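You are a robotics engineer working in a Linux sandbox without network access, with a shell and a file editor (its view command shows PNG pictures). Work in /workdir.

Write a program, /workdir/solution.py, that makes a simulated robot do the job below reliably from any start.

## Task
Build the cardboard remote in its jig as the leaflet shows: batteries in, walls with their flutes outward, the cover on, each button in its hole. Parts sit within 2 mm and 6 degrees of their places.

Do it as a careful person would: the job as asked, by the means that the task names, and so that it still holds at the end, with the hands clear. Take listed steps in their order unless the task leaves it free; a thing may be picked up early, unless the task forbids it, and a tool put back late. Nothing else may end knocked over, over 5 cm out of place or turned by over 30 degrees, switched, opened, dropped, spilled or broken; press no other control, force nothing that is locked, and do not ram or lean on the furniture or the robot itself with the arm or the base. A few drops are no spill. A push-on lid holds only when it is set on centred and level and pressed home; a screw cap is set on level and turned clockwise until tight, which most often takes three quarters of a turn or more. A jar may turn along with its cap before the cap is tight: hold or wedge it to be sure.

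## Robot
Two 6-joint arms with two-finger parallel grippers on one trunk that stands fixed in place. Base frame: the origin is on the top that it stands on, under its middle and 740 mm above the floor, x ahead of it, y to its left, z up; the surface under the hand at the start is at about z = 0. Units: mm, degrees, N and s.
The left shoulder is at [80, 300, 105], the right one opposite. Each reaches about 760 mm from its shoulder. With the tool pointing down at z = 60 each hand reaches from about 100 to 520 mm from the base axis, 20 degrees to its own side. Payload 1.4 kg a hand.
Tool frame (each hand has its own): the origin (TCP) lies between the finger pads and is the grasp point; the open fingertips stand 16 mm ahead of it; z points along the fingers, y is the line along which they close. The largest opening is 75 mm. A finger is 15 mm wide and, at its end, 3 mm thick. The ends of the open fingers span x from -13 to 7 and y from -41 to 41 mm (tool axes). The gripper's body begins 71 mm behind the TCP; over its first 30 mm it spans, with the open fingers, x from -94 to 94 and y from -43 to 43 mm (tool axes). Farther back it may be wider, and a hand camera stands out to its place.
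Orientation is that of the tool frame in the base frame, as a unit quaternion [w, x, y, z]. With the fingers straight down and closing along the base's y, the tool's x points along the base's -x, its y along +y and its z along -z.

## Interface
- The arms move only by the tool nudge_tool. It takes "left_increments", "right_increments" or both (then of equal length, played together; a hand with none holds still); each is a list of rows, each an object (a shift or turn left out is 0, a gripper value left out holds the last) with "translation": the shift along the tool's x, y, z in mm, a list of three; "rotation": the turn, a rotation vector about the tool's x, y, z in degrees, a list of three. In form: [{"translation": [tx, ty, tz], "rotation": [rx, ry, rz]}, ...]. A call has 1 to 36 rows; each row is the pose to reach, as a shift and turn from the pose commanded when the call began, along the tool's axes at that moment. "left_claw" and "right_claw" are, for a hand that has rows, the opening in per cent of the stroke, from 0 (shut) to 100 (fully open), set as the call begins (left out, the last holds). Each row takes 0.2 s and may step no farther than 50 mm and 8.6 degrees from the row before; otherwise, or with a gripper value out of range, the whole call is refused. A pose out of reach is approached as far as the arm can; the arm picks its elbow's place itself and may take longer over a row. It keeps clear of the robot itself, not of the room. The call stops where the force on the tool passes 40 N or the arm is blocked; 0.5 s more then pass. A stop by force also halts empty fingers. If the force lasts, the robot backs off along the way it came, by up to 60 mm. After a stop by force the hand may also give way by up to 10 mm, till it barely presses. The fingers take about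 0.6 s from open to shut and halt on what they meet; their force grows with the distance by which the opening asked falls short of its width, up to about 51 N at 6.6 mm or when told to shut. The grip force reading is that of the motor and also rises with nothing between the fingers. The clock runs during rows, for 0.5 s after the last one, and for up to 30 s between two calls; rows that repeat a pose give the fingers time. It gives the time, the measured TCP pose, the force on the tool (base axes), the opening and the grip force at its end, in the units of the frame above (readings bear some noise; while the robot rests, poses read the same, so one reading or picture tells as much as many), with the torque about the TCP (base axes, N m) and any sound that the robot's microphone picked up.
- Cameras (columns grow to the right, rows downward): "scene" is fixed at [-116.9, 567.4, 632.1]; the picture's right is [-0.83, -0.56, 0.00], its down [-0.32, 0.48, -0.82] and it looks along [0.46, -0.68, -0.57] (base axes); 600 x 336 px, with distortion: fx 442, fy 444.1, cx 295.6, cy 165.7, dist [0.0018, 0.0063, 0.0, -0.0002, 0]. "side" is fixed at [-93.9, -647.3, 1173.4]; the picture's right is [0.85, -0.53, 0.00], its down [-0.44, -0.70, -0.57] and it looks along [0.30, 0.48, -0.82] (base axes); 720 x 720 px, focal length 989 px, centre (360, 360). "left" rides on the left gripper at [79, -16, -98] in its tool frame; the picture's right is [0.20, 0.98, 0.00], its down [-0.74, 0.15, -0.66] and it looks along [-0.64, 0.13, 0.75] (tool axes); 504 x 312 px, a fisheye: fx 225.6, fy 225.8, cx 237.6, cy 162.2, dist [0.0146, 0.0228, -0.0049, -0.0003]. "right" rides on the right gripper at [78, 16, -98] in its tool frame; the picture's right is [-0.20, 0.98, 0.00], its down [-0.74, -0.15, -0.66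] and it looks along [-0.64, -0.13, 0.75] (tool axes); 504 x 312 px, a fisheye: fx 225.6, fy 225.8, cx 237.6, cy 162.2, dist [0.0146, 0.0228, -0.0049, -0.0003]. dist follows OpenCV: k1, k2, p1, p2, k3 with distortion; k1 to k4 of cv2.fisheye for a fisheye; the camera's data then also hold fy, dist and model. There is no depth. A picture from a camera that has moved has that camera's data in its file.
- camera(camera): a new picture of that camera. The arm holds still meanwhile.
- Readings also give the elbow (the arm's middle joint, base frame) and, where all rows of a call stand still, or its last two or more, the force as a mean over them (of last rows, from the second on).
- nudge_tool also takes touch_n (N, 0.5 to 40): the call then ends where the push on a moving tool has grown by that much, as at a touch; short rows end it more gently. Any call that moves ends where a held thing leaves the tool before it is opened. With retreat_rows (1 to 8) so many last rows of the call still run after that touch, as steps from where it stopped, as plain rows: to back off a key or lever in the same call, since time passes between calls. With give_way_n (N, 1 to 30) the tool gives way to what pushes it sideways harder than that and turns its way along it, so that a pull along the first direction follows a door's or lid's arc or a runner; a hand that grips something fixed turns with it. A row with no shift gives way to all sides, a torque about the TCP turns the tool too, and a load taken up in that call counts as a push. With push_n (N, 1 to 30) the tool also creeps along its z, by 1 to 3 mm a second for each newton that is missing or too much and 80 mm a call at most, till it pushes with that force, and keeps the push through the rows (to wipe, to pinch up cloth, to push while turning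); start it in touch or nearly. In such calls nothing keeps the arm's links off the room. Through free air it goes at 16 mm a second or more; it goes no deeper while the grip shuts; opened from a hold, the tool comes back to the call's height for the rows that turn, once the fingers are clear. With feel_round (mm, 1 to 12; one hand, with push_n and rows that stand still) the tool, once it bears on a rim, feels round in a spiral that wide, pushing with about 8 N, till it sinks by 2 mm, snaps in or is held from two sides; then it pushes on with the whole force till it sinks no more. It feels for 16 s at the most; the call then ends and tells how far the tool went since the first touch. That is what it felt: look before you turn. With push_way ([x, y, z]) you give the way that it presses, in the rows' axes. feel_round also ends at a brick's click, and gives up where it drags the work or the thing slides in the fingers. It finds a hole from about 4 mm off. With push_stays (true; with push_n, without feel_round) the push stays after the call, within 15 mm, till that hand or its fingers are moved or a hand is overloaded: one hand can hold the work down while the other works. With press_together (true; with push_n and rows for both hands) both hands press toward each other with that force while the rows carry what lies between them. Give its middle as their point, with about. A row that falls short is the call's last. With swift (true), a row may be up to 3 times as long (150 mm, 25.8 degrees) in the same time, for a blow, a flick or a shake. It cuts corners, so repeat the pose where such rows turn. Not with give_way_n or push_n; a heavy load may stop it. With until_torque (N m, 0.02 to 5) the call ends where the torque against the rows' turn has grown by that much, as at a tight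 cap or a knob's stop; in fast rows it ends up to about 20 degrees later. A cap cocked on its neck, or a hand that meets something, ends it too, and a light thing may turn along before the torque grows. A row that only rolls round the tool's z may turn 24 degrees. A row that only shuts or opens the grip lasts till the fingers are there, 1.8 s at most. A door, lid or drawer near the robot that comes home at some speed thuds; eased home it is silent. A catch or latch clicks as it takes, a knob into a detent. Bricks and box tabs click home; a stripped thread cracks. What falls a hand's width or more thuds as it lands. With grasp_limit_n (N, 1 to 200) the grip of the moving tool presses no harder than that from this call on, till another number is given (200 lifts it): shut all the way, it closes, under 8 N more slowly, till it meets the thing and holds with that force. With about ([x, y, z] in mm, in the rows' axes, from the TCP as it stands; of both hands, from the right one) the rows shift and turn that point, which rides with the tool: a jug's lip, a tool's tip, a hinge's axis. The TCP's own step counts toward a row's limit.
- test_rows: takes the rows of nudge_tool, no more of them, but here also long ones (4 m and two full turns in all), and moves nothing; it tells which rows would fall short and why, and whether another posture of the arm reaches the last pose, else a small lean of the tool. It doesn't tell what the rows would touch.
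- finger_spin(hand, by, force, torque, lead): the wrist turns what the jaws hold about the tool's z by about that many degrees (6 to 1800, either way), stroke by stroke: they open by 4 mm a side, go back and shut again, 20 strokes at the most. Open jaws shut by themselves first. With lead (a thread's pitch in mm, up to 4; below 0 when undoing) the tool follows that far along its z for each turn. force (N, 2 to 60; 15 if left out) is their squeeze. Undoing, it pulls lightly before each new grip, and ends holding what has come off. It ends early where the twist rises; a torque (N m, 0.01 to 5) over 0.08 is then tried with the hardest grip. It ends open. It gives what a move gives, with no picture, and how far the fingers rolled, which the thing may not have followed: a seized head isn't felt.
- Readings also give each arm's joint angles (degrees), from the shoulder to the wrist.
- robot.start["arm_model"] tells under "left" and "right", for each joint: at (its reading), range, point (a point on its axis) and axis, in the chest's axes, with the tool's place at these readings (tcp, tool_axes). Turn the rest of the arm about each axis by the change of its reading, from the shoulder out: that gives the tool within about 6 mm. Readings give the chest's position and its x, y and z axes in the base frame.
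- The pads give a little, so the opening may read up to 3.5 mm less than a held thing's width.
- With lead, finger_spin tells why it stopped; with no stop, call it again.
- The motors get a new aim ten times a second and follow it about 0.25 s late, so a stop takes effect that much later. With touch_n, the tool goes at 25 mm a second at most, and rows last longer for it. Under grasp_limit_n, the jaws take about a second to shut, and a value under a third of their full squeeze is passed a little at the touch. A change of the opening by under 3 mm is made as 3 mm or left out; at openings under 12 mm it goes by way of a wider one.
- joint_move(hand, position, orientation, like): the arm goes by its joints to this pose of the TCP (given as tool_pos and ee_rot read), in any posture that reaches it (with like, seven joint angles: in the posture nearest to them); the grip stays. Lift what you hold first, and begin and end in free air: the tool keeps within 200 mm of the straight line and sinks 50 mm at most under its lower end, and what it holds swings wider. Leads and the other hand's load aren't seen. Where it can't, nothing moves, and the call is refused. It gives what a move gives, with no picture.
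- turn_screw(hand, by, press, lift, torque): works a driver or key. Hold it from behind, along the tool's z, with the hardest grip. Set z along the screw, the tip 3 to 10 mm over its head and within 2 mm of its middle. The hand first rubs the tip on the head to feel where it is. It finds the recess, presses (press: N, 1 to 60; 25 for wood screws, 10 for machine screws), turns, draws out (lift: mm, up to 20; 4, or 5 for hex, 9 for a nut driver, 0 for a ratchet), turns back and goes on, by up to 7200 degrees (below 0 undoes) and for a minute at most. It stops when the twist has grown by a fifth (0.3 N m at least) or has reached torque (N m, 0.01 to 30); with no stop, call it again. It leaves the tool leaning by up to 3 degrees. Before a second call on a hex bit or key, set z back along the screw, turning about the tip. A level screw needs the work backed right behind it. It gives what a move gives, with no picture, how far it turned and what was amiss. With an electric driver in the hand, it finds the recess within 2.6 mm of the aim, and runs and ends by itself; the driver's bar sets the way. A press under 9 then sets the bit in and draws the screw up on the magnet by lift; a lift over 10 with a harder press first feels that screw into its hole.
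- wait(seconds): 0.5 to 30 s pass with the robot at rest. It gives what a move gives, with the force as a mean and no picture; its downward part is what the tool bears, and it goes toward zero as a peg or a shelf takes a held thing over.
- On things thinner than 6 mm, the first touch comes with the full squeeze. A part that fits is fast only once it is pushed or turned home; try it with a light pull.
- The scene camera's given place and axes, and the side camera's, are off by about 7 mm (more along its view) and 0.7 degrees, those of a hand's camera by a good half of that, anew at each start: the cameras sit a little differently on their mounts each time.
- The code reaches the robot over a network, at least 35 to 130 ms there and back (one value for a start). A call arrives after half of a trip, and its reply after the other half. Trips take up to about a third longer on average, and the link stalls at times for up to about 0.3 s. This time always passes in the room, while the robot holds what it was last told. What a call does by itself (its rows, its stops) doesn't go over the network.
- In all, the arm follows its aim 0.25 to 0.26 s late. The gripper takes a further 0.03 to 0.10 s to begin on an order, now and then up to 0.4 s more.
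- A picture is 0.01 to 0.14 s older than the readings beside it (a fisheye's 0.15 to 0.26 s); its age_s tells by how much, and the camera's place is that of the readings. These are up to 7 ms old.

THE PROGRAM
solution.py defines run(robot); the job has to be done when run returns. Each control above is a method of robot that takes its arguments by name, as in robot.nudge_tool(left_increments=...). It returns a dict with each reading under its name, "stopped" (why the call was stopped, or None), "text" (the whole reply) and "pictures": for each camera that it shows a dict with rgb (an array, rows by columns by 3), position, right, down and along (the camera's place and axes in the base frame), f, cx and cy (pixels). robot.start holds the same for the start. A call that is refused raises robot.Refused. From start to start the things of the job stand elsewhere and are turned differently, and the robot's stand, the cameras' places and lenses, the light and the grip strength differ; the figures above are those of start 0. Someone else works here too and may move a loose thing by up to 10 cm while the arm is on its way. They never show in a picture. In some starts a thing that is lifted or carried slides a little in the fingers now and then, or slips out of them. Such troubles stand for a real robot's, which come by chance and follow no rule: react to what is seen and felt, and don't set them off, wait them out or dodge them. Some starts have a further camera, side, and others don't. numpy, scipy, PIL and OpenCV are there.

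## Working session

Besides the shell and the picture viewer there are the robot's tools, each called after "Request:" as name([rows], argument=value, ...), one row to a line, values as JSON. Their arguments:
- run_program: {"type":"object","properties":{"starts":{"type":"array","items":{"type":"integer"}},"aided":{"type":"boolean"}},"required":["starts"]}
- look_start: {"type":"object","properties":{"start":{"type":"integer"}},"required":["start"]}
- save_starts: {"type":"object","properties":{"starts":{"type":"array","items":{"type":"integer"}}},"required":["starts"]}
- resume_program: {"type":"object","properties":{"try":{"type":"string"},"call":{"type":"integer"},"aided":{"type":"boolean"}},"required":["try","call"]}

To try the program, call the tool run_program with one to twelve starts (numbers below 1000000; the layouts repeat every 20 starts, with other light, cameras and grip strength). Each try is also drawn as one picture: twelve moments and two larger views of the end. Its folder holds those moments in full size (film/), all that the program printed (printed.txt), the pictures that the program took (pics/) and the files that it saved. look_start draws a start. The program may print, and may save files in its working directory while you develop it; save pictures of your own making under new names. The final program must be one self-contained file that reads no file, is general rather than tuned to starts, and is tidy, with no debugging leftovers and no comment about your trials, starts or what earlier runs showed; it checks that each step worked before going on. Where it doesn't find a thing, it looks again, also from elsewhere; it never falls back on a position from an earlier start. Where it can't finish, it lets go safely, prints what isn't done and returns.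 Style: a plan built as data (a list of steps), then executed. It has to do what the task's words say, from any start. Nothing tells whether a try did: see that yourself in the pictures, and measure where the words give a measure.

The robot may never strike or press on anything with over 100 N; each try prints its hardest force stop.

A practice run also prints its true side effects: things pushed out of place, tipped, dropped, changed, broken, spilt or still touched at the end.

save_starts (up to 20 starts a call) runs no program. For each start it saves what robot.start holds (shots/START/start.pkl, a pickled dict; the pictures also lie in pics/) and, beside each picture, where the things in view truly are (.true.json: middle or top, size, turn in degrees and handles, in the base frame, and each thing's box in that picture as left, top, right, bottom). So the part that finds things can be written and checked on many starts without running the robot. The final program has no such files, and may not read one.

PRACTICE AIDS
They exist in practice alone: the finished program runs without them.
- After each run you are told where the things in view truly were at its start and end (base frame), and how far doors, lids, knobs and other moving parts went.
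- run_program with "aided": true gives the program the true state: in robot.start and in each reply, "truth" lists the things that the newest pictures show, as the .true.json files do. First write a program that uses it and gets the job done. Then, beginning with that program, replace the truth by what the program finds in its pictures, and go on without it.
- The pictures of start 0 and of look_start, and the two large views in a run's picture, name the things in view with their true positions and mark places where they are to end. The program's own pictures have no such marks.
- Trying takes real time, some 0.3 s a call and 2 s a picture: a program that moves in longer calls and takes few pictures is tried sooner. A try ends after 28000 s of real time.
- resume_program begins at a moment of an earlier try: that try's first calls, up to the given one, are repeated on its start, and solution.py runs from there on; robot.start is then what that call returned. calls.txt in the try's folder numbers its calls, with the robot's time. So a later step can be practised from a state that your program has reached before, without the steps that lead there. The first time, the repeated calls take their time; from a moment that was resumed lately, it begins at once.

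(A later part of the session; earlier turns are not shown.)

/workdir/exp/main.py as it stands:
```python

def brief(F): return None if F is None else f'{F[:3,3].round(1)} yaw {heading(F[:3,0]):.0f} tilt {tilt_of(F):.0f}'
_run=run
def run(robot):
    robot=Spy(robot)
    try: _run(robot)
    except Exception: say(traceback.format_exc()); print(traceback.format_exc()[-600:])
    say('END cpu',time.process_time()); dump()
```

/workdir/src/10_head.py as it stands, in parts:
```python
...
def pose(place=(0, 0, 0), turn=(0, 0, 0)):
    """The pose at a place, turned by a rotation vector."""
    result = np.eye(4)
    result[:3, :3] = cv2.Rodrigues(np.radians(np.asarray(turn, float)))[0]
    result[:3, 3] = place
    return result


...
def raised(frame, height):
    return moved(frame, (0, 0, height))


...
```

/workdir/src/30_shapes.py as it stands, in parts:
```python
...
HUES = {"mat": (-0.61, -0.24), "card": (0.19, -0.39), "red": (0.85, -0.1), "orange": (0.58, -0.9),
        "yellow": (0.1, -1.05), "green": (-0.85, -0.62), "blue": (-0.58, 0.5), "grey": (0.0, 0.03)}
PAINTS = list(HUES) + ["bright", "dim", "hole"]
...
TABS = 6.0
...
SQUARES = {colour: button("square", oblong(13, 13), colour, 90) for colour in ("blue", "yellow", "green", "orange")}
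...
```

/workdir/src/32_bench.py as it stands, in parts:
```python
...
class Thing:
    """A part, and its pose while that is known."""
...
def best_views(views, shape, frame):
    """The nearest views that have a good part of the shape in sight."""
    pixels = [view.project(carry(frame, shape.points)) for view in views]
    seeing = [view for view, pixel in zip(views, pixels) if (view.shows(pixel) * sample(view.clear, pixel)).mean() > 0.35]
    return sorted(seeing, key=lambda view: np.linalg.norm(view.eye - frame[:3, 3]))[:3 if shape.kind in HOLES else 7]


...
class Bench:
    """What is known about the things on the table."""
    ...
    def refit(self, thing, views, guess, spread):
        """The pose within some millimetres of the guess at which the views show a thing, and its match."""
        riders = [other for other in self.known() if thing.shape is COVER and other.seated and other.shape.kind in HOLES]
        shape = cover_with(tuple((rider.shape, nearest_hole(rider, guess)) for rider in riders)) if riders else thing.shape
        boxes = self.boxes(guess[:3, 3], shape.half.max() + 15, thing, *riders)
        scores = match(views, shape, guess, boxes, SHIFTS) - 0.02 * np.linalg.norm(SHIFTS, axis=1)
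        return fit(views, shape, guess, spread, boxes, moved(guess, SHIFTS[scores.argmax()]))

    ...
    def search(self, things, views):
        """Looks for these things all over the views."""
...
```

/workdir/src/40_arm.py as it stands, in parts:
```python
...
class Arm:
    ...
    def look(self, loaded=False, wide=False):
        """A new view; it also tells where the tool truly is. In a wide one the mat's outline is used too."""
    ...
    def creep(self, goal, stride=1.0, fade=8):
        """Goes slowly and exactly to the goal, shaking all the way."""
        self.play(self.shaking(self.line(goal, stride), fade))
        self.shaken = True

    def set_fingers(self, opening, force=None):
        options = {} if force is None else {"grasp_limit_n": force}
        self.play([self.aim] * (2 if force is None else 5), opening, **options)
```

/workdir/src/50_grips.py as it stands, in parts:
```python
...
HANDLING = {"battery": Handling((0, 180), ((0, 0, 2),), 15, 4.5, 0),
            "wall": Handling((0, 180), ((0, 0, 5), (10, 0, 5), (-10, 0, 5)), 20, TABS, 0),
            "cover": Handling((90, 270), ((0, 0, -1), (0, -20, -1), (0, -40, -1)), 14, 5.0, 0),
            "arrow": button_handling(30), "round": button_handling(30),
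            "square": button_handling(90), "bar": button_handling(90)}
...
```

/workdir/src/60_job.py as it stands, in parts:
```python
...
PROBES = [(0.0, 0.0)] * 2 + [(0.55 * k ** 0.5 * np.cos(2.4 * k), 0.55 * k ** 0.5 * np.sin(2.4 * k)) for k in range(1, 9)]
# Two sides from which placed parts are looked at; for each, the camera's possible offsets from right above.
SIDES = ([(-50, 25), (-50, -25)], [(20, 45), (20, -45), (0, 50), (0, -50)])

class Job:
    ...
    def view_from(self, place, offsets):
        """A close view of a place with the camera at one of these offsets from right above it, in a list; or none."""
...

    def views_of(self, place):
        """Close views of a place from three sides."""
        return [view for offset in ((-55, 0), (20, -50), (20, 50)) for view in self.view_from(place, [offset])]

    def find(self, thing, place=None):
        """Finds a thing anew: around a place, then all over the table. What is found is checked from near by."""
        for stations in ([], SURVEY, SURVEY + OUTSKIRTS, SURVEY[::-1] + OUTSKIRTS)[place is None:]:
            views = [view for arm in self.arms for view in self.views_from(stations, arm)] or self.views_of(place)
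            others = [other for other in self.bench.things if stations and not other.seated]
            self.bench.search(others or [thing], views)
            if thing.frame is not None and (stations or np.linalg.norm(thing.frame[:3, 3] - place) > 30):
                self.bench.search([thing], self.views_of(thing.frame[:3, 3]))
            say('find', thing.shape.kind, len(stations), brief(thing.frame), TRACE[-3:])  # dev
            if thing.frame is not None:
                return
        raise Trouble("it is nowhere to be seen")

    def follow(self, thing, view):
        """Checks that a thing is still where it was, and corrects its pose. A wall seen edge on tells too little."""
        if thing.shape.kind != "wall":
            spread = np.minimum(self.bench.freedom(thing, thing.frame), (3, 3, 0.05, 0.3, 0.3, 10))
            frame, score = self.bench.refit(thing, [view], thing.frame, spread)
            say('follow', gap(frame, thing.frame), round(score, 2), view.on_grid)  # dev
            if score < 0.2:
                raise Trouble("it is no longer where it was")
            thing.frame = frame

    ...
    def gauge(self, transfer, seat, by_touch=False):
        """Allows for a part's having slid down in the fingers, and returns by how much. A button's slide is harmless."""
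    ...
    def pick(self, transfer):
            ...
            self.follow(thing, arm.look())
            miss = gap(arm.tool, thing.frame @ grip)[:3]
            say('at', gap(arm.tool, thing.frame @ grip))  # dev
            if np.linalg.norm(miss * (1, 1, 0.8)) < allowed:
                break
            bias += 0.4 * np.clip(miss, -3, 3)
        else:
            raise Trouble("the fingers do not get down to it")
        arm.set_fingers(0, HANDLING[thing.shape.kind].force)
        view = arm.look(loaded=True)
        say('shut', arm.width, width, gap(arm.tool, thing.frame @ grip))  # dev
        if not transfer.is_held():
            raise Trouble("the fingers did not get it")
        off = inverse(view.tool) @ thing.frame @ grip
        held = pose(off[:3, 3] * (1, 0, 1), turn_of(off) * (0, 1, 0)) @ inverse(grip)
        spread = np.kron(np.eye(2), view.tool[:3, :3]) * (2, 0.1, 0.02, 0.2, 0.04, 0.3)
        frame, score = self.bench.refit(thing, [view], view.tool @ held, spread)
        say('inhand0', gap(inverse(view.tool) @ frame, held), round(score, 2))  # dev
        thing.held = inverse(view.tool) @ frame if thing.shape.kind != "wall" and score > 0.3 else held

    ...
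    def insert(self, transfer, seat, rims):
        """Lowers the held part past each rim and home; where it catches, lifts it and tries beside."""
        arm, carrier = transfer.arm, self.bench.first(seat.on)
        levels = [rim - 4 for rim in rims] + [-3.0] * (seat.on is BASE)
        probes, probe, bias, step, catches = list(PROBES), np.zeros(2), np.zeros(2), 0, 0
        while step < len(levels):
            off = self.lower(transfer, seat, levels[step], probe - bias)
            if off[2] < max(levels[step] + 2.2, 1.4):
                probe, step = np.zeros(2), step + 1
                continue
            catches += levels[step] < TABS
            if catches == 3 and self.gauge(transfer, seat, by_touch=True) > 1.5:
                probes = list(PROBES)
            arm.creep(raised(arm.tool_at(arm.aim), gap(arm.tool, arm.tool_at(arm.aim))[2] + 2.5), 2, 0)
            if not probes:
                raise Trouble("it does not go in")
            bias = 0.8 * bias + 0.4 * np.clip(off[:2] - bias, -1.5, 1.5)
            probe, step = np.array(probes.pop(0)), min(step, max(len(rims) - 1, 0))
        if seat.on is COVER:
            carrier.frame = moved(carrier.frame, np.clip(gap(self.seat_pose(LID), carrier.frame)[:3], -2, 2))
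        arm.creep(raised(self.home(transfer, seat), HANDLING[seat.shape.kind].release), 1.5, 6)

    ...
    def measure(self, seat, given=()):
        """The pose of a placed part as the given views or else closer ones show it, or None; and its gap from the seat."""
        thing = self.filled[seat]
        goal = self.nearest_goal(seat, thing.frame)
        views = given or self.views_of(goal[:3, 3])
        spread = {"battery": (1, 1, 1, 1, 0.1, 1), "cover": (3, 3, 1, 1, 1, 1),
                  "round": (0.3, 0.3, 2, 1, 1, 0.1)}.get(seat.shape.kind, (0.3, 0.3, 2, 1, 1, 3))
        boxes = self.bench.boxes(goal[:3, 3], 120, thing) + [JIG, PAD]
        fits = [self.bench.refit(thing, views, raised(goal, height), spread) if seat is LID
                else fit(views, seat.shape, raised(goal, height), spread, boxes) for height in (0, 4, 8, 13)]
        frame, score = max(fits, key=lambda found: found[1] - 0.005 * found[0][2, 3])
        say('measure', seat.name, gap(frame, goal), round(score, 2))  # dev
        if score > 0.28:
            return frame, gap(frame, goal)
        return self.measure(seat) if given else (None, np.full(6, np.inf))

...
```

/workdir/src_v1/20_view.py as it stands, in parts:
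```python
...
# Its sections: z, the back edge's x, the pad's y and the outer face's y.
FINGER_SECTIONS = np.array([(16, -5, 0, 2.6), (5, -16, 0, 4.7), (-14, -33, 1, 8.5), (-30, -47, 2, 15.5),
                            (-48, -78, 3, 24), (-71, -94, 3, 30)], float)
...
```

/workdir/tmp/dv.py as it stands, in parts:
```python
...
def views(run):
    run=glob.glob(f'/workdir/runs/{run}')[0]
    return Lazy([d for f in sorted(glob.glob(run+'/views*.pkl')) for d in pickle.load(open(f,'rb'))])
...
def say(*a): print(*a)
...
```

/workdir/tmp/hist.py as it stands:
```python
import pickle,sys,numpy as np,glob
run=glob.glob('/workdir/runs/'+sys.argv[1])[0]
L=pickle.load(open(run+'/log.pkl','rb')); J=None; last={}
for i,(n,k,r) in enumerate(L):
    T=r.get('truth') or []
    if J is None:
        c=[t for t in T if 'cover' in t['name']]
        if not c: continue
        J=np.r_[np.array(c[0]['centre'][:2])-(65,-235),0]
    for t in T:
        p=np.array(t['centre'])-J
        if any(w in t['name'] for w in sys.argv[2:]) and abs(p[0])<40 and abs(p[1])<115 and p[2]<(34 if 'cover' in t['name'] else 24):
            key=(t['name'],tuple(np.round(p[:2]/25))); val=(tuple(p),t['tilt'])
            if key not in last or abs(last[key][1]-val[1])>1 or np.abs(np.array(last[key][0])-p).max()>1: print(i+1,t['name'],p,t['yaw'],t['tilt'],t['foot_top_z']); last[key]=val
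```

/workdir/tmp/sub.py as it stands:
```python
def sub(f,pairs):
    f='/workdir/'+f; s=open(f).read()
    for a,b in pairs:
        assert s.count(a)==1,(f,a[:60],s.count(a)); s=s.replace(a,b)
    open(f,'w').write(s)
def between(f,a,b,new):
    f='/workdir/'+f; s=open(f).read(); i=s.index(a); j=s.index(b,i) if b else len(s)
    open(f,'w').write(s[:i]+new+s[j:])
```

View /workdir/tmp/a.png

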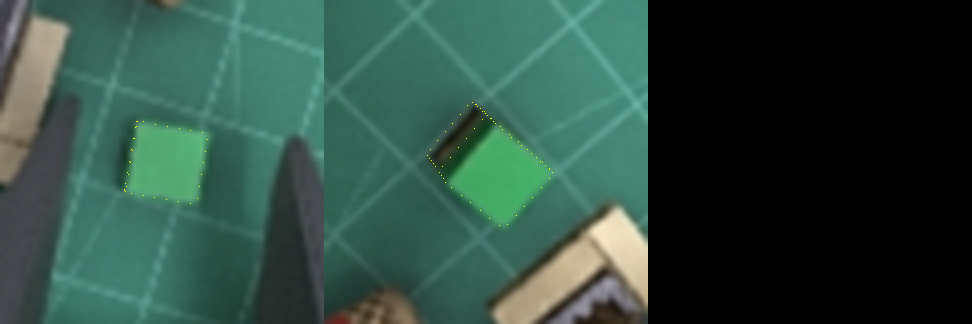

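```bash
cd /workdir/tmp && python - <<'E'
from sub import *
sub('src/20_view.py',[('np.array([(16, -5, 0, 2.6), (5, -16, 0, 4.7)','np.array([(16, -10, 0, 2.6), (5, -16, 0, 4.7)')])
sub('src/60_job.py',[('''        arm.set_fingers(0, HANDLING[thing.shape.kind].force)
        view = arm.look(loaded=True)
''','''        arm.set_fingers(0, HANDLING[thing.shape.kind].force)
        if arm.width > width + 1.5:
            say('SHUT AGAIN', arm.width)  # dev
            arm.set_fingers(arm.width + 3.3)
            arm.creep(raised(arm.tool, 1.5), 1, 6)
            arm.set_fingers(0, HANDLING[thing.shape.kind].force)
        view = arm.look(loaded=True)
'''),
('''    def views_of(self, place):
        """Close views of a place from three sides."""
        return [view for offset in ((-55, 0), (20, -50), (20, 50)) for view in self.view_from(place, [offset])]
''','''    def views_of(self, shape, place):
        """Close views of a place from all round."""
        return [view for offsets in (AROUND_WALL if shape.kind == "wall" else AROUND) for view in self.view_from(place, offsets)]
'''),
(' or self.views_of(place)\n',' or self.views_of(thing.shape, place)\n'),
('self.bench.search([thing], self.views_of(thing.frame[:3, 3]))','self.bench.search([thing], self.views_of(thing.shape, thing.frame[:3, 3]) + views * (thing.shape.kind == "wall"))'),
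('given or self.views_of(goal[:3, 3])','given or self.views_of(seat.shape, goal[:3, 3])'),
('''# Two sides from which placed parts are looked at; for each, the camera's possible offsets from right above.
''','''# Sides from which parts are looked at; for each, the camera's possible offsets from right above.
AROUND = ([(-55, 0)], [(20, -50)], [(20, 50)])
AROUND_WALL = ([(-70, 0)], [(70, 0), (70, -30), (70, 30)], [(35, -60)], [(35, 60)])
'''),
('''        probes, probe, bias, step, catches = list(PROBES), np.zeros(2), np.zeros(2), 0, 0
''','''        probes, probe, bias, step, catches, gauged = list(PROBES), np.zeros(2), np.zeros(2), 0, 0, False
'''),
('''            catches += levels[step] < TABS
            if catches == 3 and self.gauge(transfer, seat, by_touch=True) > 1.5:
                probes = list(PROBES)
''','''            catches += levels[step] < TABS
            if not gauged and (catches == 3 or levels[step] < 0):
                gauged = True
                if self.gauge(transfer, seat, by_touch=True) > 1.0:
                    probes = list(PROBES)
''')])
E
cat > t52.py <<'E'
from dv import *
import re
C=[]
for R in sorted(glob.glob('/workdir/runs/01[289]_*')):
    V=views(R.split('/')[-1]); S=open(R+'/say.txt').read().split('\n')
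    for l in S:
        if '==== green' in l:
            m=re.search(r'v(\d+).*from \[(.*?)\] yaw (\S+) tilt (\S+)',l)
            if float(m.group(4))<5:
                F=pose(np.array(m.group(2).split(),float),(0,0,float(m.group(3)))); C+=[([V[int(m.group(1))+1]],F),(best_views([V[i] for i in range(18)],SQUARES['green'],F),F)]
            break
C.append(([views('019_start202')[137]],pose((-64,101,18),(0,0,8))))
for c in ((-.85,-.62),(-.75,-.62),(-.7,-.58),(-.65,-.6),(-.7,-.66),(-.62,-.66)):
    HUES['green']=c; T=[]
    for W,F in C:
        for v in W: v.paints=None
        t=Thing(SQUARES['green']); T.append(Bench([t]).refit(t,W,F,(2,2,.02,.1,.1,3))[1])
        for v in W: v.paints=None
    print(c,np.percentile(T[:-1:2],[0,10,50]),np.percentile(T[1::2],[0,10,50]),round(T[-1],2))
E
python t52.py
```

```text
(-0.85, -0.62) [0.46 0.48 0.54] [0.44 0.45 0.51] 0.16
(-0.75, -0.62) [0.45 0.46 0.53] [0.41 0.43 0.5 ] 0.24
(-0.7, -0.58) [0.41 0.43 0.5 ] [0.38 0.41 0.47] 0.27
(-0.65, -0.6) [0.39 0.43 0.49] [0.36 0.4  0.45] 0.29
(-0.7, -0.66) [0.44 0.46 0.52] [0.4  0.43 0.49] 0.25
(-0.62, -0.66) [0.4  0.44 0.5 ] [0.37 0.4  0.45] 0.28
```

```bash
cd /workdir/tmp && python - <<'E'
from sub import *
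sub('src/30_shapes.py',[('"green": (-0.85, -0.62)','"green": (-0.75, -0.65)')])
sub('src/60_job.py',[('if score < 0.2:','if score < 0.18:')])
E
cd .. && ./build.sh exp/e7.py
```

```text
(no output)
```

Request:
run_program(starts=[233,223,234,228,227], aided=true)

```text
start 233: the program ran to its end; ended at 1461 s after 712 calls; force stops 0; side effects: none; picture: runs/020_start233/film.png
truly, at the start (base frame, mm): long wall middle [399.0, 230.0, 21.0], turned 90.0 degrees; long wall middle [334.0, 230.0, 21.0], turned -90.0 degrees; short wall middle [254.0, 245.0, 21.0], turned 0.0 degrees; short wall middle [254.0, 305.0, 21.0], turned -180.0 degrees; battery middle [274.0, 165.0, 16.0], turned -136.0 degrees; battery middle [226.0, 165.0, 16.0], turned -136.0 degrees; keypad cover middle [404.0, -240.0, 20.0], turned -90.0 degrees; round button middle [309.0, -214.0, 18.0], turned -21.0 degrees; round button middle [299.0, -327.0, 18.0], turned -83.0 degrees; arrow button middle [264.0, -325.0, 18.0], turned -90.0 degrees; square button middle [463.0, -303.0, 18.0], turned -73.0 degrees; square button middle [272.0, -15.0, 18.0], turned -94.0 degrees; square button middle [352.0, -309.0, 18.0], turned -70.0 degrees; square button middle [297.0, -180.0, 18.0], turned 170.0 degrees; bar button middle [307.0, -138.0, 18.0], turned -43.0 degrees; bar button middle [246.0, 23.0, 18.0], turned 164.0 degrees
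truly, at the end (base frame, mm): long wall middle [364.0, -5.0, 20.0], turned 90.0 degrees; long wall middle [314.0, -5.0, 20.0], turned -90.0 degrees; short wall middle [339.0, -106.0, 20.0], turned 0.0 degrees; short wall middle [339.0, 96.0, 20.0], turned -180.0 degrees; battery middle [329.0, 64.0, 20.0], turned -99.0 degrees; keypad cover middle [339.0, -4.0, 30.0], turned -90.0 degrees; round button middle [350.0, -85.0, 31.0], turned -45.0 degrees; round button middle [328.0, -85.0, 31.0], turned -45.0 degrees; arrow button middle [339.0, -56.0, 31.0], turned -90.0 degrees; square button middle [349.0, -25.0, 31.0], turned 0.0 degrees; square button middle [327.0, -25.0, 31.0], turned -90.0 degrees; square button middle [349.0, -4.0, 31.0], turned 0.0 degrees; square button middle [327.0, -4.0, 31.0], turned -180.0 degrees; bar button middle [349.0, 24.0, 31.0], turned -90.0 degrees; bar button middle [327.0, 24.0, 31.0], turned -90.0 degrees; remote back middle [339.0, -5.0, 15.0], turned -90.0 degrees

start 223: the program ran to its end; ended at 1555 s after 765 calls; force stops 0; side effects: none; picture: runs/020_start223/film.png
truly, at the start (base frame, mm): long wall middle [399.0, 180.0, 21.0], turned 90.0 degrees; long wall middle [334.0, 180.0, 21.0], turned -90.0 degrees; short wall middle [254.0, 195.0, 21.0], turned 0.0 degrees; short wall middle [254.0, 255.0, 21.0], turned 180.0 degrees; battery middle [274.0, 115.0, 16.0], turned -136.0 degrees; battery middle [226.0, 115.0, 16.0], turned -136.0 degrees; keypad cover middle [404.0, -290.0, 20.0], turned -90.0 degrees; round button middle [330.0, -260.0, 18.0], turned 80.0 degrees; round button middle [267.0, -288.0, 18.0], turned -53.0 degrees; arrow button middle [288.0, -412.0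, 15.0], turned 6.0 degrees; square button middle [296.0, -368.0, 18.0], turned -34.0 degrees; square button middle [270.0, -156.0, 18.0], turned 36.0 degrees; square button middle [291.0, -237.0, 18.0], turned -94.0 degrees; square button middle [329.0, -320.0, 18.0], turned -7.0 degrees; bar button middle [345.0, -392.0, 18.0], turned -159.0 degrees; bar button middle [271.0, -22.0, 18.0], turned -47.0 degrees
truly, at the end (base frame, mm): long wall middle [364.0, -55.0, 20.0], turned 90.0 degrees; long wall middle [315.0, -55.0, 20.0], turned -90.0 degrees; short wall middle [339.0, -156.0, 20.0], turned 0.0 degrees; short wall middle [339.0, 46.0, 20.0], turned -180.0 degrees; battery middle [329.0, 15.0, 20.0], turned 180.0 degrees; battery middle [350.0, 15.0, 20.0], turned 0.0 degrees; keypad cover middle [339.0, -55.0, 30.0], turned -90.0 degrees; round button middle [350.0, -135.0, 31.0], turned 45.0 degrees; round button middle [328.0, -135.0, 31.0], turned -90.0 degrees; arrow button middle [339.0, -106.0, 31.0], turned 90.0 degrees; square button middle [350.0, -75.0, 31.0], turned -90.0 degrees; square button middle [328.0, -75.0, 31.0], turned 90.0 degrees; square button middle [350.0, -54.0, 31.0], turned -90.0 degrees; square button middle [328.0, -54.0, 31.0], turned 0.0 degrees; bar button middle [350.0, -26.0, 31.0], turned -90.0 degrees; bar button middle [328.0, -26.0, 31.0], turned -90.0 degrees

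start 234: the program ran to its end; ended at 1703 s after 923 calls; force stops 0; side effects: none; picture: runs/020_start234/film.png
truly, at the start (base frame, mm): long wall middle [349.0, 180.0, 21.0], turned 90.0 degrees; long wall middle [284.0, 180.0, 21.0], turned -90.0 degrees; short wall middle [204.0, 195.0, 21.0], turned 0.0 degrees; short wall middle [204.0, 255.0, 21.0], turned -180.0 degrees; battery middle [224.0, 115.0, 16.0], turned -135.0 degrees; battery middle [176.0, 115.0, 16.0], turned -135.0 degrees; keypad cover middle [354.0, -290.0, 20.0], turned -90.0 degrees; round button middle [255.0, -248.0, 18.0], turned -16.0 degrees; round button middle [244.0, -295.0, 18.0], turned -15.0 degrees; arrow button middle [214.0, -375.0, 18.0], turned -90.0 degrees; square button middle [438.0, -317.0, 7.0], turned 90.0 degrees; square button middle [226.0, 26.0, 18.0], turned -13.0 degrees; square button middle [403.0, -282.0, 18.0], turned 80.0 degrees; square button middle [217.0, -119.0, 18.0], turned 104.0 degrees; bar button middle [214.0, -307.0, 18.0], turned -90.0 degrees; bar button middle [267.0, -414.0, 15.0], turned 117.0 degrees
truly, at the end (base frame, mm): long wall middle [313.0, -54.0, 20.0], turned 90.0 degrees; long wall middle [264.0, -54.0, 20.0], turned -90.0 degrees; short wall middle [289.0, -155.0, 20.0], turned 0.0 degrees; battery middle [279.0, 14.0, 20.0], turned -119.0 degrees; battery middle [299.0, 14.0, 20.0], turned -119.0 degrees; keypad cover middle [289.0, -55.0, 30.0], turned -90.0 degrees; round button middle [301.0, -135.0, 31.0], turned -45.0 degrees; round button middle [279.0, -135.0, 31.0], turned 22.0 degrees; arrow button middle [290.0, -106.0, 31.0], turned -90.0 degrees; square button middle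 [300.0, -75.0, 31.0], turned 90.0 degrees; square button middle [278.0, -75.0, 31.0], turned 0.0 degrees; square button middle [300.0, -54.0, 31.0], turned -180.0 degrees; square button middle [278.0, -54.0, 31.0], turned 90.0 degrees; bar button middle [278.0, -26.0, 31.0], turned 90.0 degrees; bar button middle [300.0, -26.0, 31.0], turned 90.0 degrees; remote back middle [289.0, -55.0, 15.0], turned -90.0 degrees

start 228: the program ran to its end; ended at 2053 s after 975 calls; force stops 0; side effects: none; picture: runs/020_start228/film.png
truly, at the start (base frame, mm): long wall middle [449.0, 280.0, 21.0], turned 90.0 degrees; long wall middle [384.0, 280.0, 21.0], turned -90.0 degrees; short wall middle [304.0, 295.0, 21.0], turned 0.0 degrees; short wall middle [304.0, 355.0, 21.0], turned -180.0 degrees; battery middle [324.0, 215.0, 16.0], turned -136.0 degrees; battery middle [276.0, 215.0, 16.0], turned -136.0 degrees; keypad cover middle [454.0, -190.0, 20.0], turned -90.0 degrees; round button middle [297.0, 99.0, 18.0], turned -71.0 degrees; round button middle [374.0, -233.0, 18.0], turned -90.0 degrees; arrow button middle [333.0, -327.0, 15.0], turned -179.0 degrees; square button middle [351.0, -85.0, 18.0], turned 40.0 degrees; square button middle [357.0, -147.0, 18.0], turned 5.0 degrees; square button middle [311.0, -50.0, 18.0], turned -95.0 degrees; square button middle [331.0, 26.0, 18.0], turned 119.0 degrees; bar button middle [389.0, -279.0, 18.0], turned 77.0 degrees; bar button middle [387.0, -108.0, 18.0], turned -23.0 degrees
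truly, at the end (base frame, mm): long wall middle [414.0, 45.0, 20.0], turned 90.0 degrees; long wall middle [365.0, 46.0, 20.0], turned -90.0 degrees; short wall middle [389.0, -55.0, 20.0], turned 0.0 degrees; short wall middle [390.0, 146.0, 20.0], turned 180.0 degrees; battery middle [379.0, 114.0, 20.0], turned -104.0 degrees; battery middle [399.0, 114.0, 20.0], turned -104.0 degrees; keypad cover middle [389.0, 44.0, 30.0], turned -90.0 degrees; round button middle [400.0, -36.0, 31.0], turned -158.0 degrees; round button middle [378.0, -36.0, 31.0], turned -113.0 degrees; arrow button middle [390.0, -7.0, 31.0], turned 180.0 degrees; square button middle [400.0, 24.0, 31.0], turned 180.0 degrees; square button middle [378.0, 24.0, 31.0], turned 180.0 degrees; square button middle [400.0, 46.0, 31.0], turned -90.0 degrees; square button middle [378.0, 45.0, 31.0], turned 90.0 degrees; bar button middle [378.0, 74.0, 31.0], turned 90.0 degrees; bar button middle [400.0, 74.0, 31.0], turned -90.0 degrees

start 227: the program ran to its end; ended at 2140 s after 982 calls; force stops 0; side effects: none; picture: runs/020_start227/film.png
truly, at the start (base frame, mm): long wall middle [399.0, 380.0, 21.0], turned 90.0 degrees; long wall middle [334.0, 380.0, 21.0], turned -90.0 degrees; short wall middle [254.0, 395.0, 21.0], turned 0.0 degrees; short wall middle [254.0, 455.0, 21.0], turned 180.0 degrees; battery middle [274.0, 315.0, 16.0], turned -134.0 degrees; battery middle [226.0, 315.0, 16.0], turned -134.0 degrees; keypad cover middle [404.0, -90.0, 20.0], turned -90.0 degrees; round button middle [328.0, -101.0, 18.0], turned -32.0 degrees; round button middle [270.0, 58.0, 18.0], turned -31.0 degrees; arrow button middle [248.0, -7.0, 18.0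], turned 58.0 degrees; square button middle [291.0, -39.0, 18.0], turned 40.0 degrees; square button middle [297.0, 14.0, 18.0], turned 82.0 degrees; square button middle [324.0, -177.0, 18.0], turned -90.0 degrees; square button middle [267.0, 177.0, 18.0], turned -168.0 degrees; bar button middle [456.0, -122.0, 18.0], turned -64.0 degrees; bar button middle [246.0, 220.0, 18.0], turned 104.0 degrees
truly, at the end (base frame, mm): long wall middle [363.0, 146.0, 20.0], turned 90.0 degrees; long wall middle [312.0, 145.0, 20.0], turned -90.0 degrees; short wall middle [339.0, 45.0, 20.0], turned 0.0 degrees; short wall middle [339.0, 246.0, 20.0], turned -180.0 degrees; battery middle [329.0, 214.0, 20.0], turned 180.0 degrees; battery middle [349.0, 214.0, 20.0], turned -180.0 degrees; keypad cover middle [333.0, 144.0, 31.0], turned -90.0 degrees; round button middle [344.0, 64.0, 31.0], turned -112.0 degrees; round button middle [322.0, 64.0, 31.0], turned 0.0 degrees; arrow button middle [333.0, 93.0, 31.0], turned -90.0 degrees; square button middle [344.0, 124.0, 31.0], turned 90.0 degrees; square button middle [322.0, 124.0, 31.0], turned 90.0 degrees; square button middle [344.0, 145.0, 31.0], turned 0.0 degrees; square button middle [322.0, 145.0, 31.0], turned -90.0 degrees; bar button middle [343.0, 173.0, 31.0], turned -90.0 degrees; bar button middle [321.0, 173.0, 31.0], turned 90.0 degrees
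solution.py:201: RuntimeWarning: divide by zero encountered in divide
  to_pixels = focal / np.linalg.norm(sheets, axis=1)
solution.py:202: RuntimeWarning: invalid value encountered in multiply
  error = (sheets * ways).sum(1) * to_pixels
solution.py:203: RuntimeWarning: invalid value encountered in multiply
  slope = np.hstack([by_place, np.radians(np.cross(ways, sheets))]) * to_pixels[:, None]
solution.py:204: RuntimeWarning: invalid value encountered in multiply
  weighted = slope.T * weights * np.abs(ways[:, 2]) ** power / (1 + (error / scale) ** 2) ** 2
```

```bash
cd /workdir; for s in 233 223 234 228 227; do echo == $s; grep -E "PRINT|no transfer|SLID|SHUT|Error|MEND|REPLY nud" runs/020_start$s/say.txt | grep -v injected | sed 's/  */ /g' | cut -c1-150 | head -14; done; tail -n 22 runs/020_start227/say.txt | sed 's/  */ /g' | cut -c1-150
```

```text
== 233
[679 v241 t1398] PRINT The cover does not sit well; putting it right.
[679 v241 t1398] MEND cover True
[712 v255 t1460] PRINT The remote is built.
== 223
[334 v112 t652] PRINT The short wall by the pad does not sit well; putting it right.
[334 v112 t652] MEND short wall by the pad True
[731 v248 t1490] PRINT The cover does not sit well; putting it right.
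[731 v248 t1490] MEND cover True
[765 v263 t1555] PRINT The remote is built.
== 234
[203 v61 t358] SLID 0.0
[263 v79 t476] REPLY nudge_tool None ["left hand out of reach, approached as far as the arm can: row 10 (row 10: the arm would meet the robot's body; 
[264 v79 t476] PRINT The short wall by the pad: the left arm was stopped: out of reach; looking again.
[887 v273 t1636] PRINT The cover does not sit well; putting it right.
[887 v273 t1636] MEND cover True
[923 v289 t1703] PRINT The remote is built.
== 228
[777 v240 t1655] PRINT The orange button: the fingers do not get down to it; looking again.
[943 v288 t1994] PRINT The cover does not sit well; putting it right.
[943 v288 t1994] MEND cover True
[975 v302 t2053] PRINT The remote is built.
== 227
[546 v178 t1158] PRINT The arrow button: it does not go in; looking again.
[883 v291 t1943] PRINT The far long wall does not sit well; putting it right.
[883 v291 t1943] MEND far long wall True
[905 v300 t1991] PRINT The cover does not sit well; putting it right.
[905 v300 t1991] MEND cover True
[910 v302 t2013] SHUT AGAIN 62.1
[914 v303 t2023] PRINT The cover: the fingers did not get it.
[933 v311 t2053] PRINT The cover does not sit well; putting it right.
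[933 v311 t2053] MEND cover True
[949 v319 t2080] PRINT The cover does not sit well; putting it right.
[949 v319 t2080] MEND cover True
[965 v327 t2108] PRINT The cover does not sit well; putting it right.
[965 v327 t2108] MEND cover True
[981 v335 t2133] PRINT The cover does not sit well; putting it right.
[965 v327 t2108] measure far bar button [-0.12 0.03 -0.04 -0.74 -0.36 0.14] 0.52
[965 v327 t2108] PRINT The cover does not sit well; putting it right.
[965 v327 t2108] MEND cover True
[973 v331 t2122] measure cover [-6.1 -0.75 -0.08 0.11 -0.41 0.16] 0.76
[975 v332 t2126] lean far long wall 1.25 0.52 000000113567776542100000000000000000 [ 17. -72. 182.]
[977 v333 t2128] lean near long wall 9.75 0.06 000000000000000000000000000000000000 [-18. -67. 181.]
[979 v334 t2130] lean short wall by the pad 4.5 0.08 000000000000000000000000000000000000 [-29. -95. 179.]
[981 v335 t2133] lean short wall by the batteries 3.0 0.08 000000000000000000000000000000000000 [-32. 92. 181.]
[981 v335 t2133] measure arrow button [-0.04 -0.02 0.06 -0.33 0.14 0.05] 0.68
[981 v335 t2133] measure white round button [-0.13 0.11 0.36 -0.31 -0.18 -0. ] 0.47
[981 v335 t2133] measure red round button [-0.06 0.2 0.25 -0.64 -0.25 -0. ] 0.82
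[981 v335 t2133] measure blue button [-0.09 0.04 0.57 0.02 -0.06 -0.31] 0.76
[981 v335 t2133] measure yellow button [-0.12 -0.08 0.45 0.47 0.06 0.57] 0.76
[981 v335 t2133] measure green button [-0.08 0.04 0.43 -0.02 -0.03 -0.3 ] 0.59
[981 v335 t2133] measure orange button [-0.16 -0.02 0.6 0.14 -0.25 -0.06] 0.78
[981 v335 t2133] measure near bar button [-0.11 -0.08 0.17 -0.2 -0.08 0.03] 0.52
[981 v335 t2133] measure far bar button [-0.1 0. 0.01 -0.65 -0.48 0.2 ] 0.54
[981 v335 t2133] PRINT The cover does not sit well; putting it right.
[981 v335 t2133] MEND cover True
[981 v335 t2133] PRINT Could not check the whole remote: not sitting well: cover.
[981 v335 t2133] PRINT Not done: check the whole remote.
[982 v335 t2140] END cpu 140.826455051
```

```bash
cd /workdir && grep -E "\] cover |====|measure cover|lean far|lean near|PRINT|centre|follow.*True$" runs/020_start227/say.txt | awk -F'[[ ]' '$2>=480' | grep -v "relay" | grep -v follow | sed 's/  */ /g; s/ from .* lean/ lean/; s/ v[0-9]* t[0-9]*//' | awk '/\] cover/{gsub(/\[ /,"[");printf " (%s %s)",$3,$4;next}{printf "\n%s",substr($0,1,90)}' | head -40; echo; python tmp/hist.py 020_start227 'long wall' cover | awk '$1>=770' | cut -c1-70 | head -50
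```

```text
[500] ==== arrow button left 15 lean 0 yaw -29 ([-2.63 -0.27) ([-2.87 0.31) ([-3.1 0.21) ([-2.99 0.46) ([-3.07 0.51) ([-3. 0.17) ([-2.8 0.08) ([-2.8 0.04) ([-2.82 0.11) ([-2.9 0.26) ([-2.8 -0.69) ([-3.04 -0.33)
[546] PRINT The arrow button: it does not go in; looking again.
[555] ==== arrow button left 16 lean 0 yaw -59 ([-2.86 -0.39) ([-2.97 0.31) ([-2.75 -0.05) ([-3.02 0.52) ([-3.05 0.84) ([-2.77 1.01) ([-5.86 0.97) ([-6.17 0.74)
[614] ==== white round button left 10 lean 0 yaw -60 ([-4.94 -0.63) ([-4.31 -0.74)
[653] ==== red round button right 16 lean 0 yaw 30 ([-3.3 -0.37) ([-3.26 -0.69)
[695] ==== blue button left 8 lean 0 yaw -1 ([-2.47 -0.31) ([-2.14 -0.35)
[738] ==== yellow button left 15 lean 0 yaw 0 ([-0.65 -0.69) ([-1.14 -1.22)
[753] ==== green button left 8 lean 0 yaw -8 ([0.39 -1.02) ([0.49 -1.32)
[767] ==== orange button left 9 lean 0 yaw -57 ([0.22 -0.95) ([-0.74 -0.11)
[804] ==== near bar button left 8 lean 0 yaw -90 ([-0.76 0.04) ([-0.59 0.26)
[846] ==== far bar button left 17 lean 0 yaw 1 ([-0.67 -0.97) ([-0.77 -0.61)
[875] measure cover [ 0.33 -0.73 -0.23 0.04 -0.68 0.11] 0.77
[877] lean far long wall 7.5 0.57 000000000000000000012356676653100000 [ 18. -71. 182.]
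[879] lean near long wall 3.25 0.07 000000000000000000000000000000000000 [-18. -67. 179.]
[883] PRINT The far long wall does not sit well; putting it right.
[897] measure cover [-4.06 -0.65 0.11 0.12 1.21 0.37] 0.74
[899] lean far long wall 3.25 0.61 000000000112356766653100000000000000 [ 18. -72. 182.]
[901] lean near long wall 8.25 0.07 000000000000000000000000000000000000 [-18. -67. 179.]
[905] PRINT The cover does not sit well; putting it right.
[905] ==== cover left 24 lean 0 yaw -90
[914] PRINT The cover: the fingers did not get it.
[925] measure cover [-6.08 -0.76 -0. 0.18 -0.79 0.17] 0.75
[927] lean far long wall 1.5 0.58 000000112466666643100000000000000000 [ 17. -71. 182.]
[929] lean near long wall 9.75 0.06 000000000000000000000000000000000000 [-18. -68. 177.]
[933] PRINT The cover does not sit well; putting it right.
[941] measure cover [-6.08 -0.75 -0.01 0.17 -0.96 0.19] 0.75
[943] lean far long wall 1.25 0.55 000000112466666642100000000000000000 [ 18. -72. 181.]
[945] lean near long wall 9.75 0.07 000000000000000000000000000000000000 [-18. -68. 179.]
[949] PRINT The cover does not sit well; putting it right.
[957] measure cover [-6.06 -0.75 -0.03 0.17 -0.77 0.16] 0.75
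[959] lean far long wall 1.5 0.59 000000113467776653100000000000000000 [ 17. -72. 182.]
[961] lean near long wall 9.75 0.06 000000000000000000000000000000000000 [-18. -69. 180.]
[965] PRINT The cover does not sit well; putting it right.
[973] measure cover [-6.1 -0.75 -0.08 0.11 -0.41 0.16] 0.76
[975] lean far long wall 1.25 0.52 000000113567776542100000000000000000 [ 17. -72. 182.]
[977] lean near long wall 9.75 0.06 000000000000000000000000000000000000 [-18. -67. 181.]
[981] PRINT The cover does not sit well; putting it right.
[981] PRINT Could not check the whole remote: not sitting well: cover.
[981] PRINT Not done: check the whole remote.
777 keypad cover [-1.  0. 30.] -90.0 0 [26.0, 35.0]
887 long wall [25.  1. 20.] 90.0 8 [9.0, 31.0]
887 long wall [-26.   0.  20.] -90.0 15 [9.0, 31.0]
887 keypad cover [-4. -1. 31.] -90.0 1 [26.0, 36.0]
910 long wall [24.  1. 20.] 90.0 3 [9.0, 31.0]
910 long wall [-27.   0.  20.] -90.0 21 [9.0, 31.0]
910 keypad cover [-6. -1. 31.] -90.0 0 [26.0, 36.0]
```

```bash
cd /workdir && cat build.sh && wc -l src/*.py && cat src/10_head.py src/70_plan.py
```

```text
#!/bin/bash
cd /workdir
if [ "$1" = final ]; then cat src/*.py | grep -v '# dev$' > solution.py; else cat src/*.py exp/devlog.py exp/main.py $1 > solution.py; fi
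python -c "import solution"
   86 src/10_head.py
  262 src/20_view.py
  238 src/30_shapes.py
  246 src/32_bench.py
  311 src/40_arm.py
  168 src/50_grips.py
  499 src/60_job.py
   49 src/70_plan.py
 1859 total
"""Builds the cardboard remote in its jig.

Lengths are in mm and angles in degrees. Poses are 4 x 4 matrices. Unless said otherwise they are
given in the kit's frame: its origin is on the table under the jig's middle, x points toward the
leaflet and y toward the battery end. The grid on the cutting mat tells each hand camera where it
truly is in that frame, which the joints' readings alone do not.
"""
import contextlib
import functools
import itertools
from typing import NamedTuple

import cv2
import numpy as np
from scipy import ndimage
from scipy.spatial.transform import Rotation

MAT_Z = 8.0
MAT_X = (-170.0, 130.0)
MAT_Y = (-350.0, 350.0)
GRID = 20.0
TIP = 16.0


class Trouble(Exception):
    """A step did not work out."""


# ---------------------------------------------------------------- poses

def pose(place=(0, 0, 0), turn=(0, 0, 0)):
    """The pose at a place, turned by a rotation vector."""
    result = np.eye(4)
    result[:3, :3] = cv2.Rodrigues(np.radians(np.asarray(turn, float)))[0]
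    result[:3, 3] = place
    return result


def turn_of(matrix):
    return Rotation.from_matrix(matrix[:3, :3]).as_rotvec(degrees=True)


def inverse(frame):
    result = np.eye(4)
    result[:3, :3] = frame[:3, :3].T
    result[:3, 3] = -frame[:3, :3].T @ frame[:3, 3]
    return result


def carry(frame, points):
    return np.asarray(points, float) @ frame[:3, :3].T + frame[:3, 3]


def moved(frame, shift=(0, 0, 0), turn=None):
    """The pose shifted, and turned about its own origin, along the outer frame's axes."""
    result = frame.copy() if turn is None else pose(turn=turn) @ frame
    result[:3, 3] = frame[:3, 3] + shift
    return result


def raised(frame, height):
    return moved(frame, (0, 0, height))


def gap(goal, frame):
    """The shift and turn that bring a pose to the goal, as moved takes them."""
    return np.r_[goal[:3, 3] - frame[:3, 3], turn_of(goal[:3, :3] @ frame[:3, :3].T)]


def tool_pose(place, yaw, lean=0.0):
    """Fingers down, the camera looking along the heading yaw, the fingers leaning that way."""
    return pose(place, (0, 0, yaw)) @ pose(turn=(0, 180 - lean, 0))


def heading(vector):
    return np.degrees(np.arctan2(vector[1], vector[0]))


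def wrapped(angle, period=360.0):
    return (angle + period / 2) % period - period / 2


def unit(vectors):
    return vectors / (np.linalg.norm(vectors, axis=-1, keepdims=True) + 1e-12)


# ---------------------------------------------------------------- the plan, as the leaflet shows it

BATTERIES = [Seat("far battery", BATTERY, BASE, (10.3, 69.5, 5.2), -90),
             Seat("near battery", BATTERY, BASE, (-10.3, 69.5, 5.2), -90)]
WALLS = [Seat("far long wall", LONG_WALL, BASE, (24.3, 0, 8.2), 90),
         Seat("near long wall", LONG_WALL, BASE, (-24.3, 0, 8.2), -90),
         Seat("short wall by the pad", SHORT_WALL, BASE, (0, -100.3, 8.2), 0),
         Seat("short wall by the batteries", SHORT_WALL, BASE, (0, 100.3, 8.2), 180)]
LID = Seat("cover", COVER, BASE, (0, 0, 18.4), 0)
BUTTONS = [Seat(name, shape, COVER, (*HOLES[shape.kind][index], BUTTON_Z), 90) for name, shape, index in (
    ("arrow button", ARROW, 0), ("white round button", WHITE_ROUND, 0), ("red round button", RED_ROUND, 1),
    ("blue button", SQUARES["blue"], 0), ("yellow button", SQUARES["yellow"], 1),
    ("green button", SQUARES["green"], 2), ("orange button", SQUARES["orange"], 3),
    ("near bar button", BAR, 0), ("far bar button", BAR, 1))]


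def placings(seats):
    return [(f"put in the {seat.name}", Job.place, (seat,)) for seat in seats]


# Each step: what it is called, the action, and the action's arguments.
PLAN = [
    ("find the jig and the parts", Job.survey, ()),
    *placings(BATTERIES),
    ("check the batteries", Job.check, (BATTERIES,)),
    *placings(WALLS[:2]),
    ("check the long walls", Job.check, (WALLS[:2],)),
    *placings(WALLS[2:]),
    ("check all walls", Job.check, (WALLS,)),
    *placings([LID]),
    ("check the cover", Job.check, ([LID] + WALLS,)),
    *placings(BUTTONS),
    ("check the whole remote", Job.check, ([LID] + WALLS + BUTTONS,)),
    ("take the hands away", Job.withdraw, ()),
]


def run(robot):
    job = Job(robot, [seat.shape for seat in BATTERIES + WALLS + [LID] + BUTTONS])
    for index, (name, action, arguments) in enumerate(PLAN):
        try:
            action(job, *arguments)
        except (Trouble, robot.Refused) as trouble:
            print(f"Could not {name}: {trouble}.")
            print("Not done: " + "; ".join(step[0] for step in PLAN[index:-1]) + ".")
            with contextlib.suppress(Trouble, robot.Refused):
                job.withdraw()
            return
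    print("The remote is built.")
```

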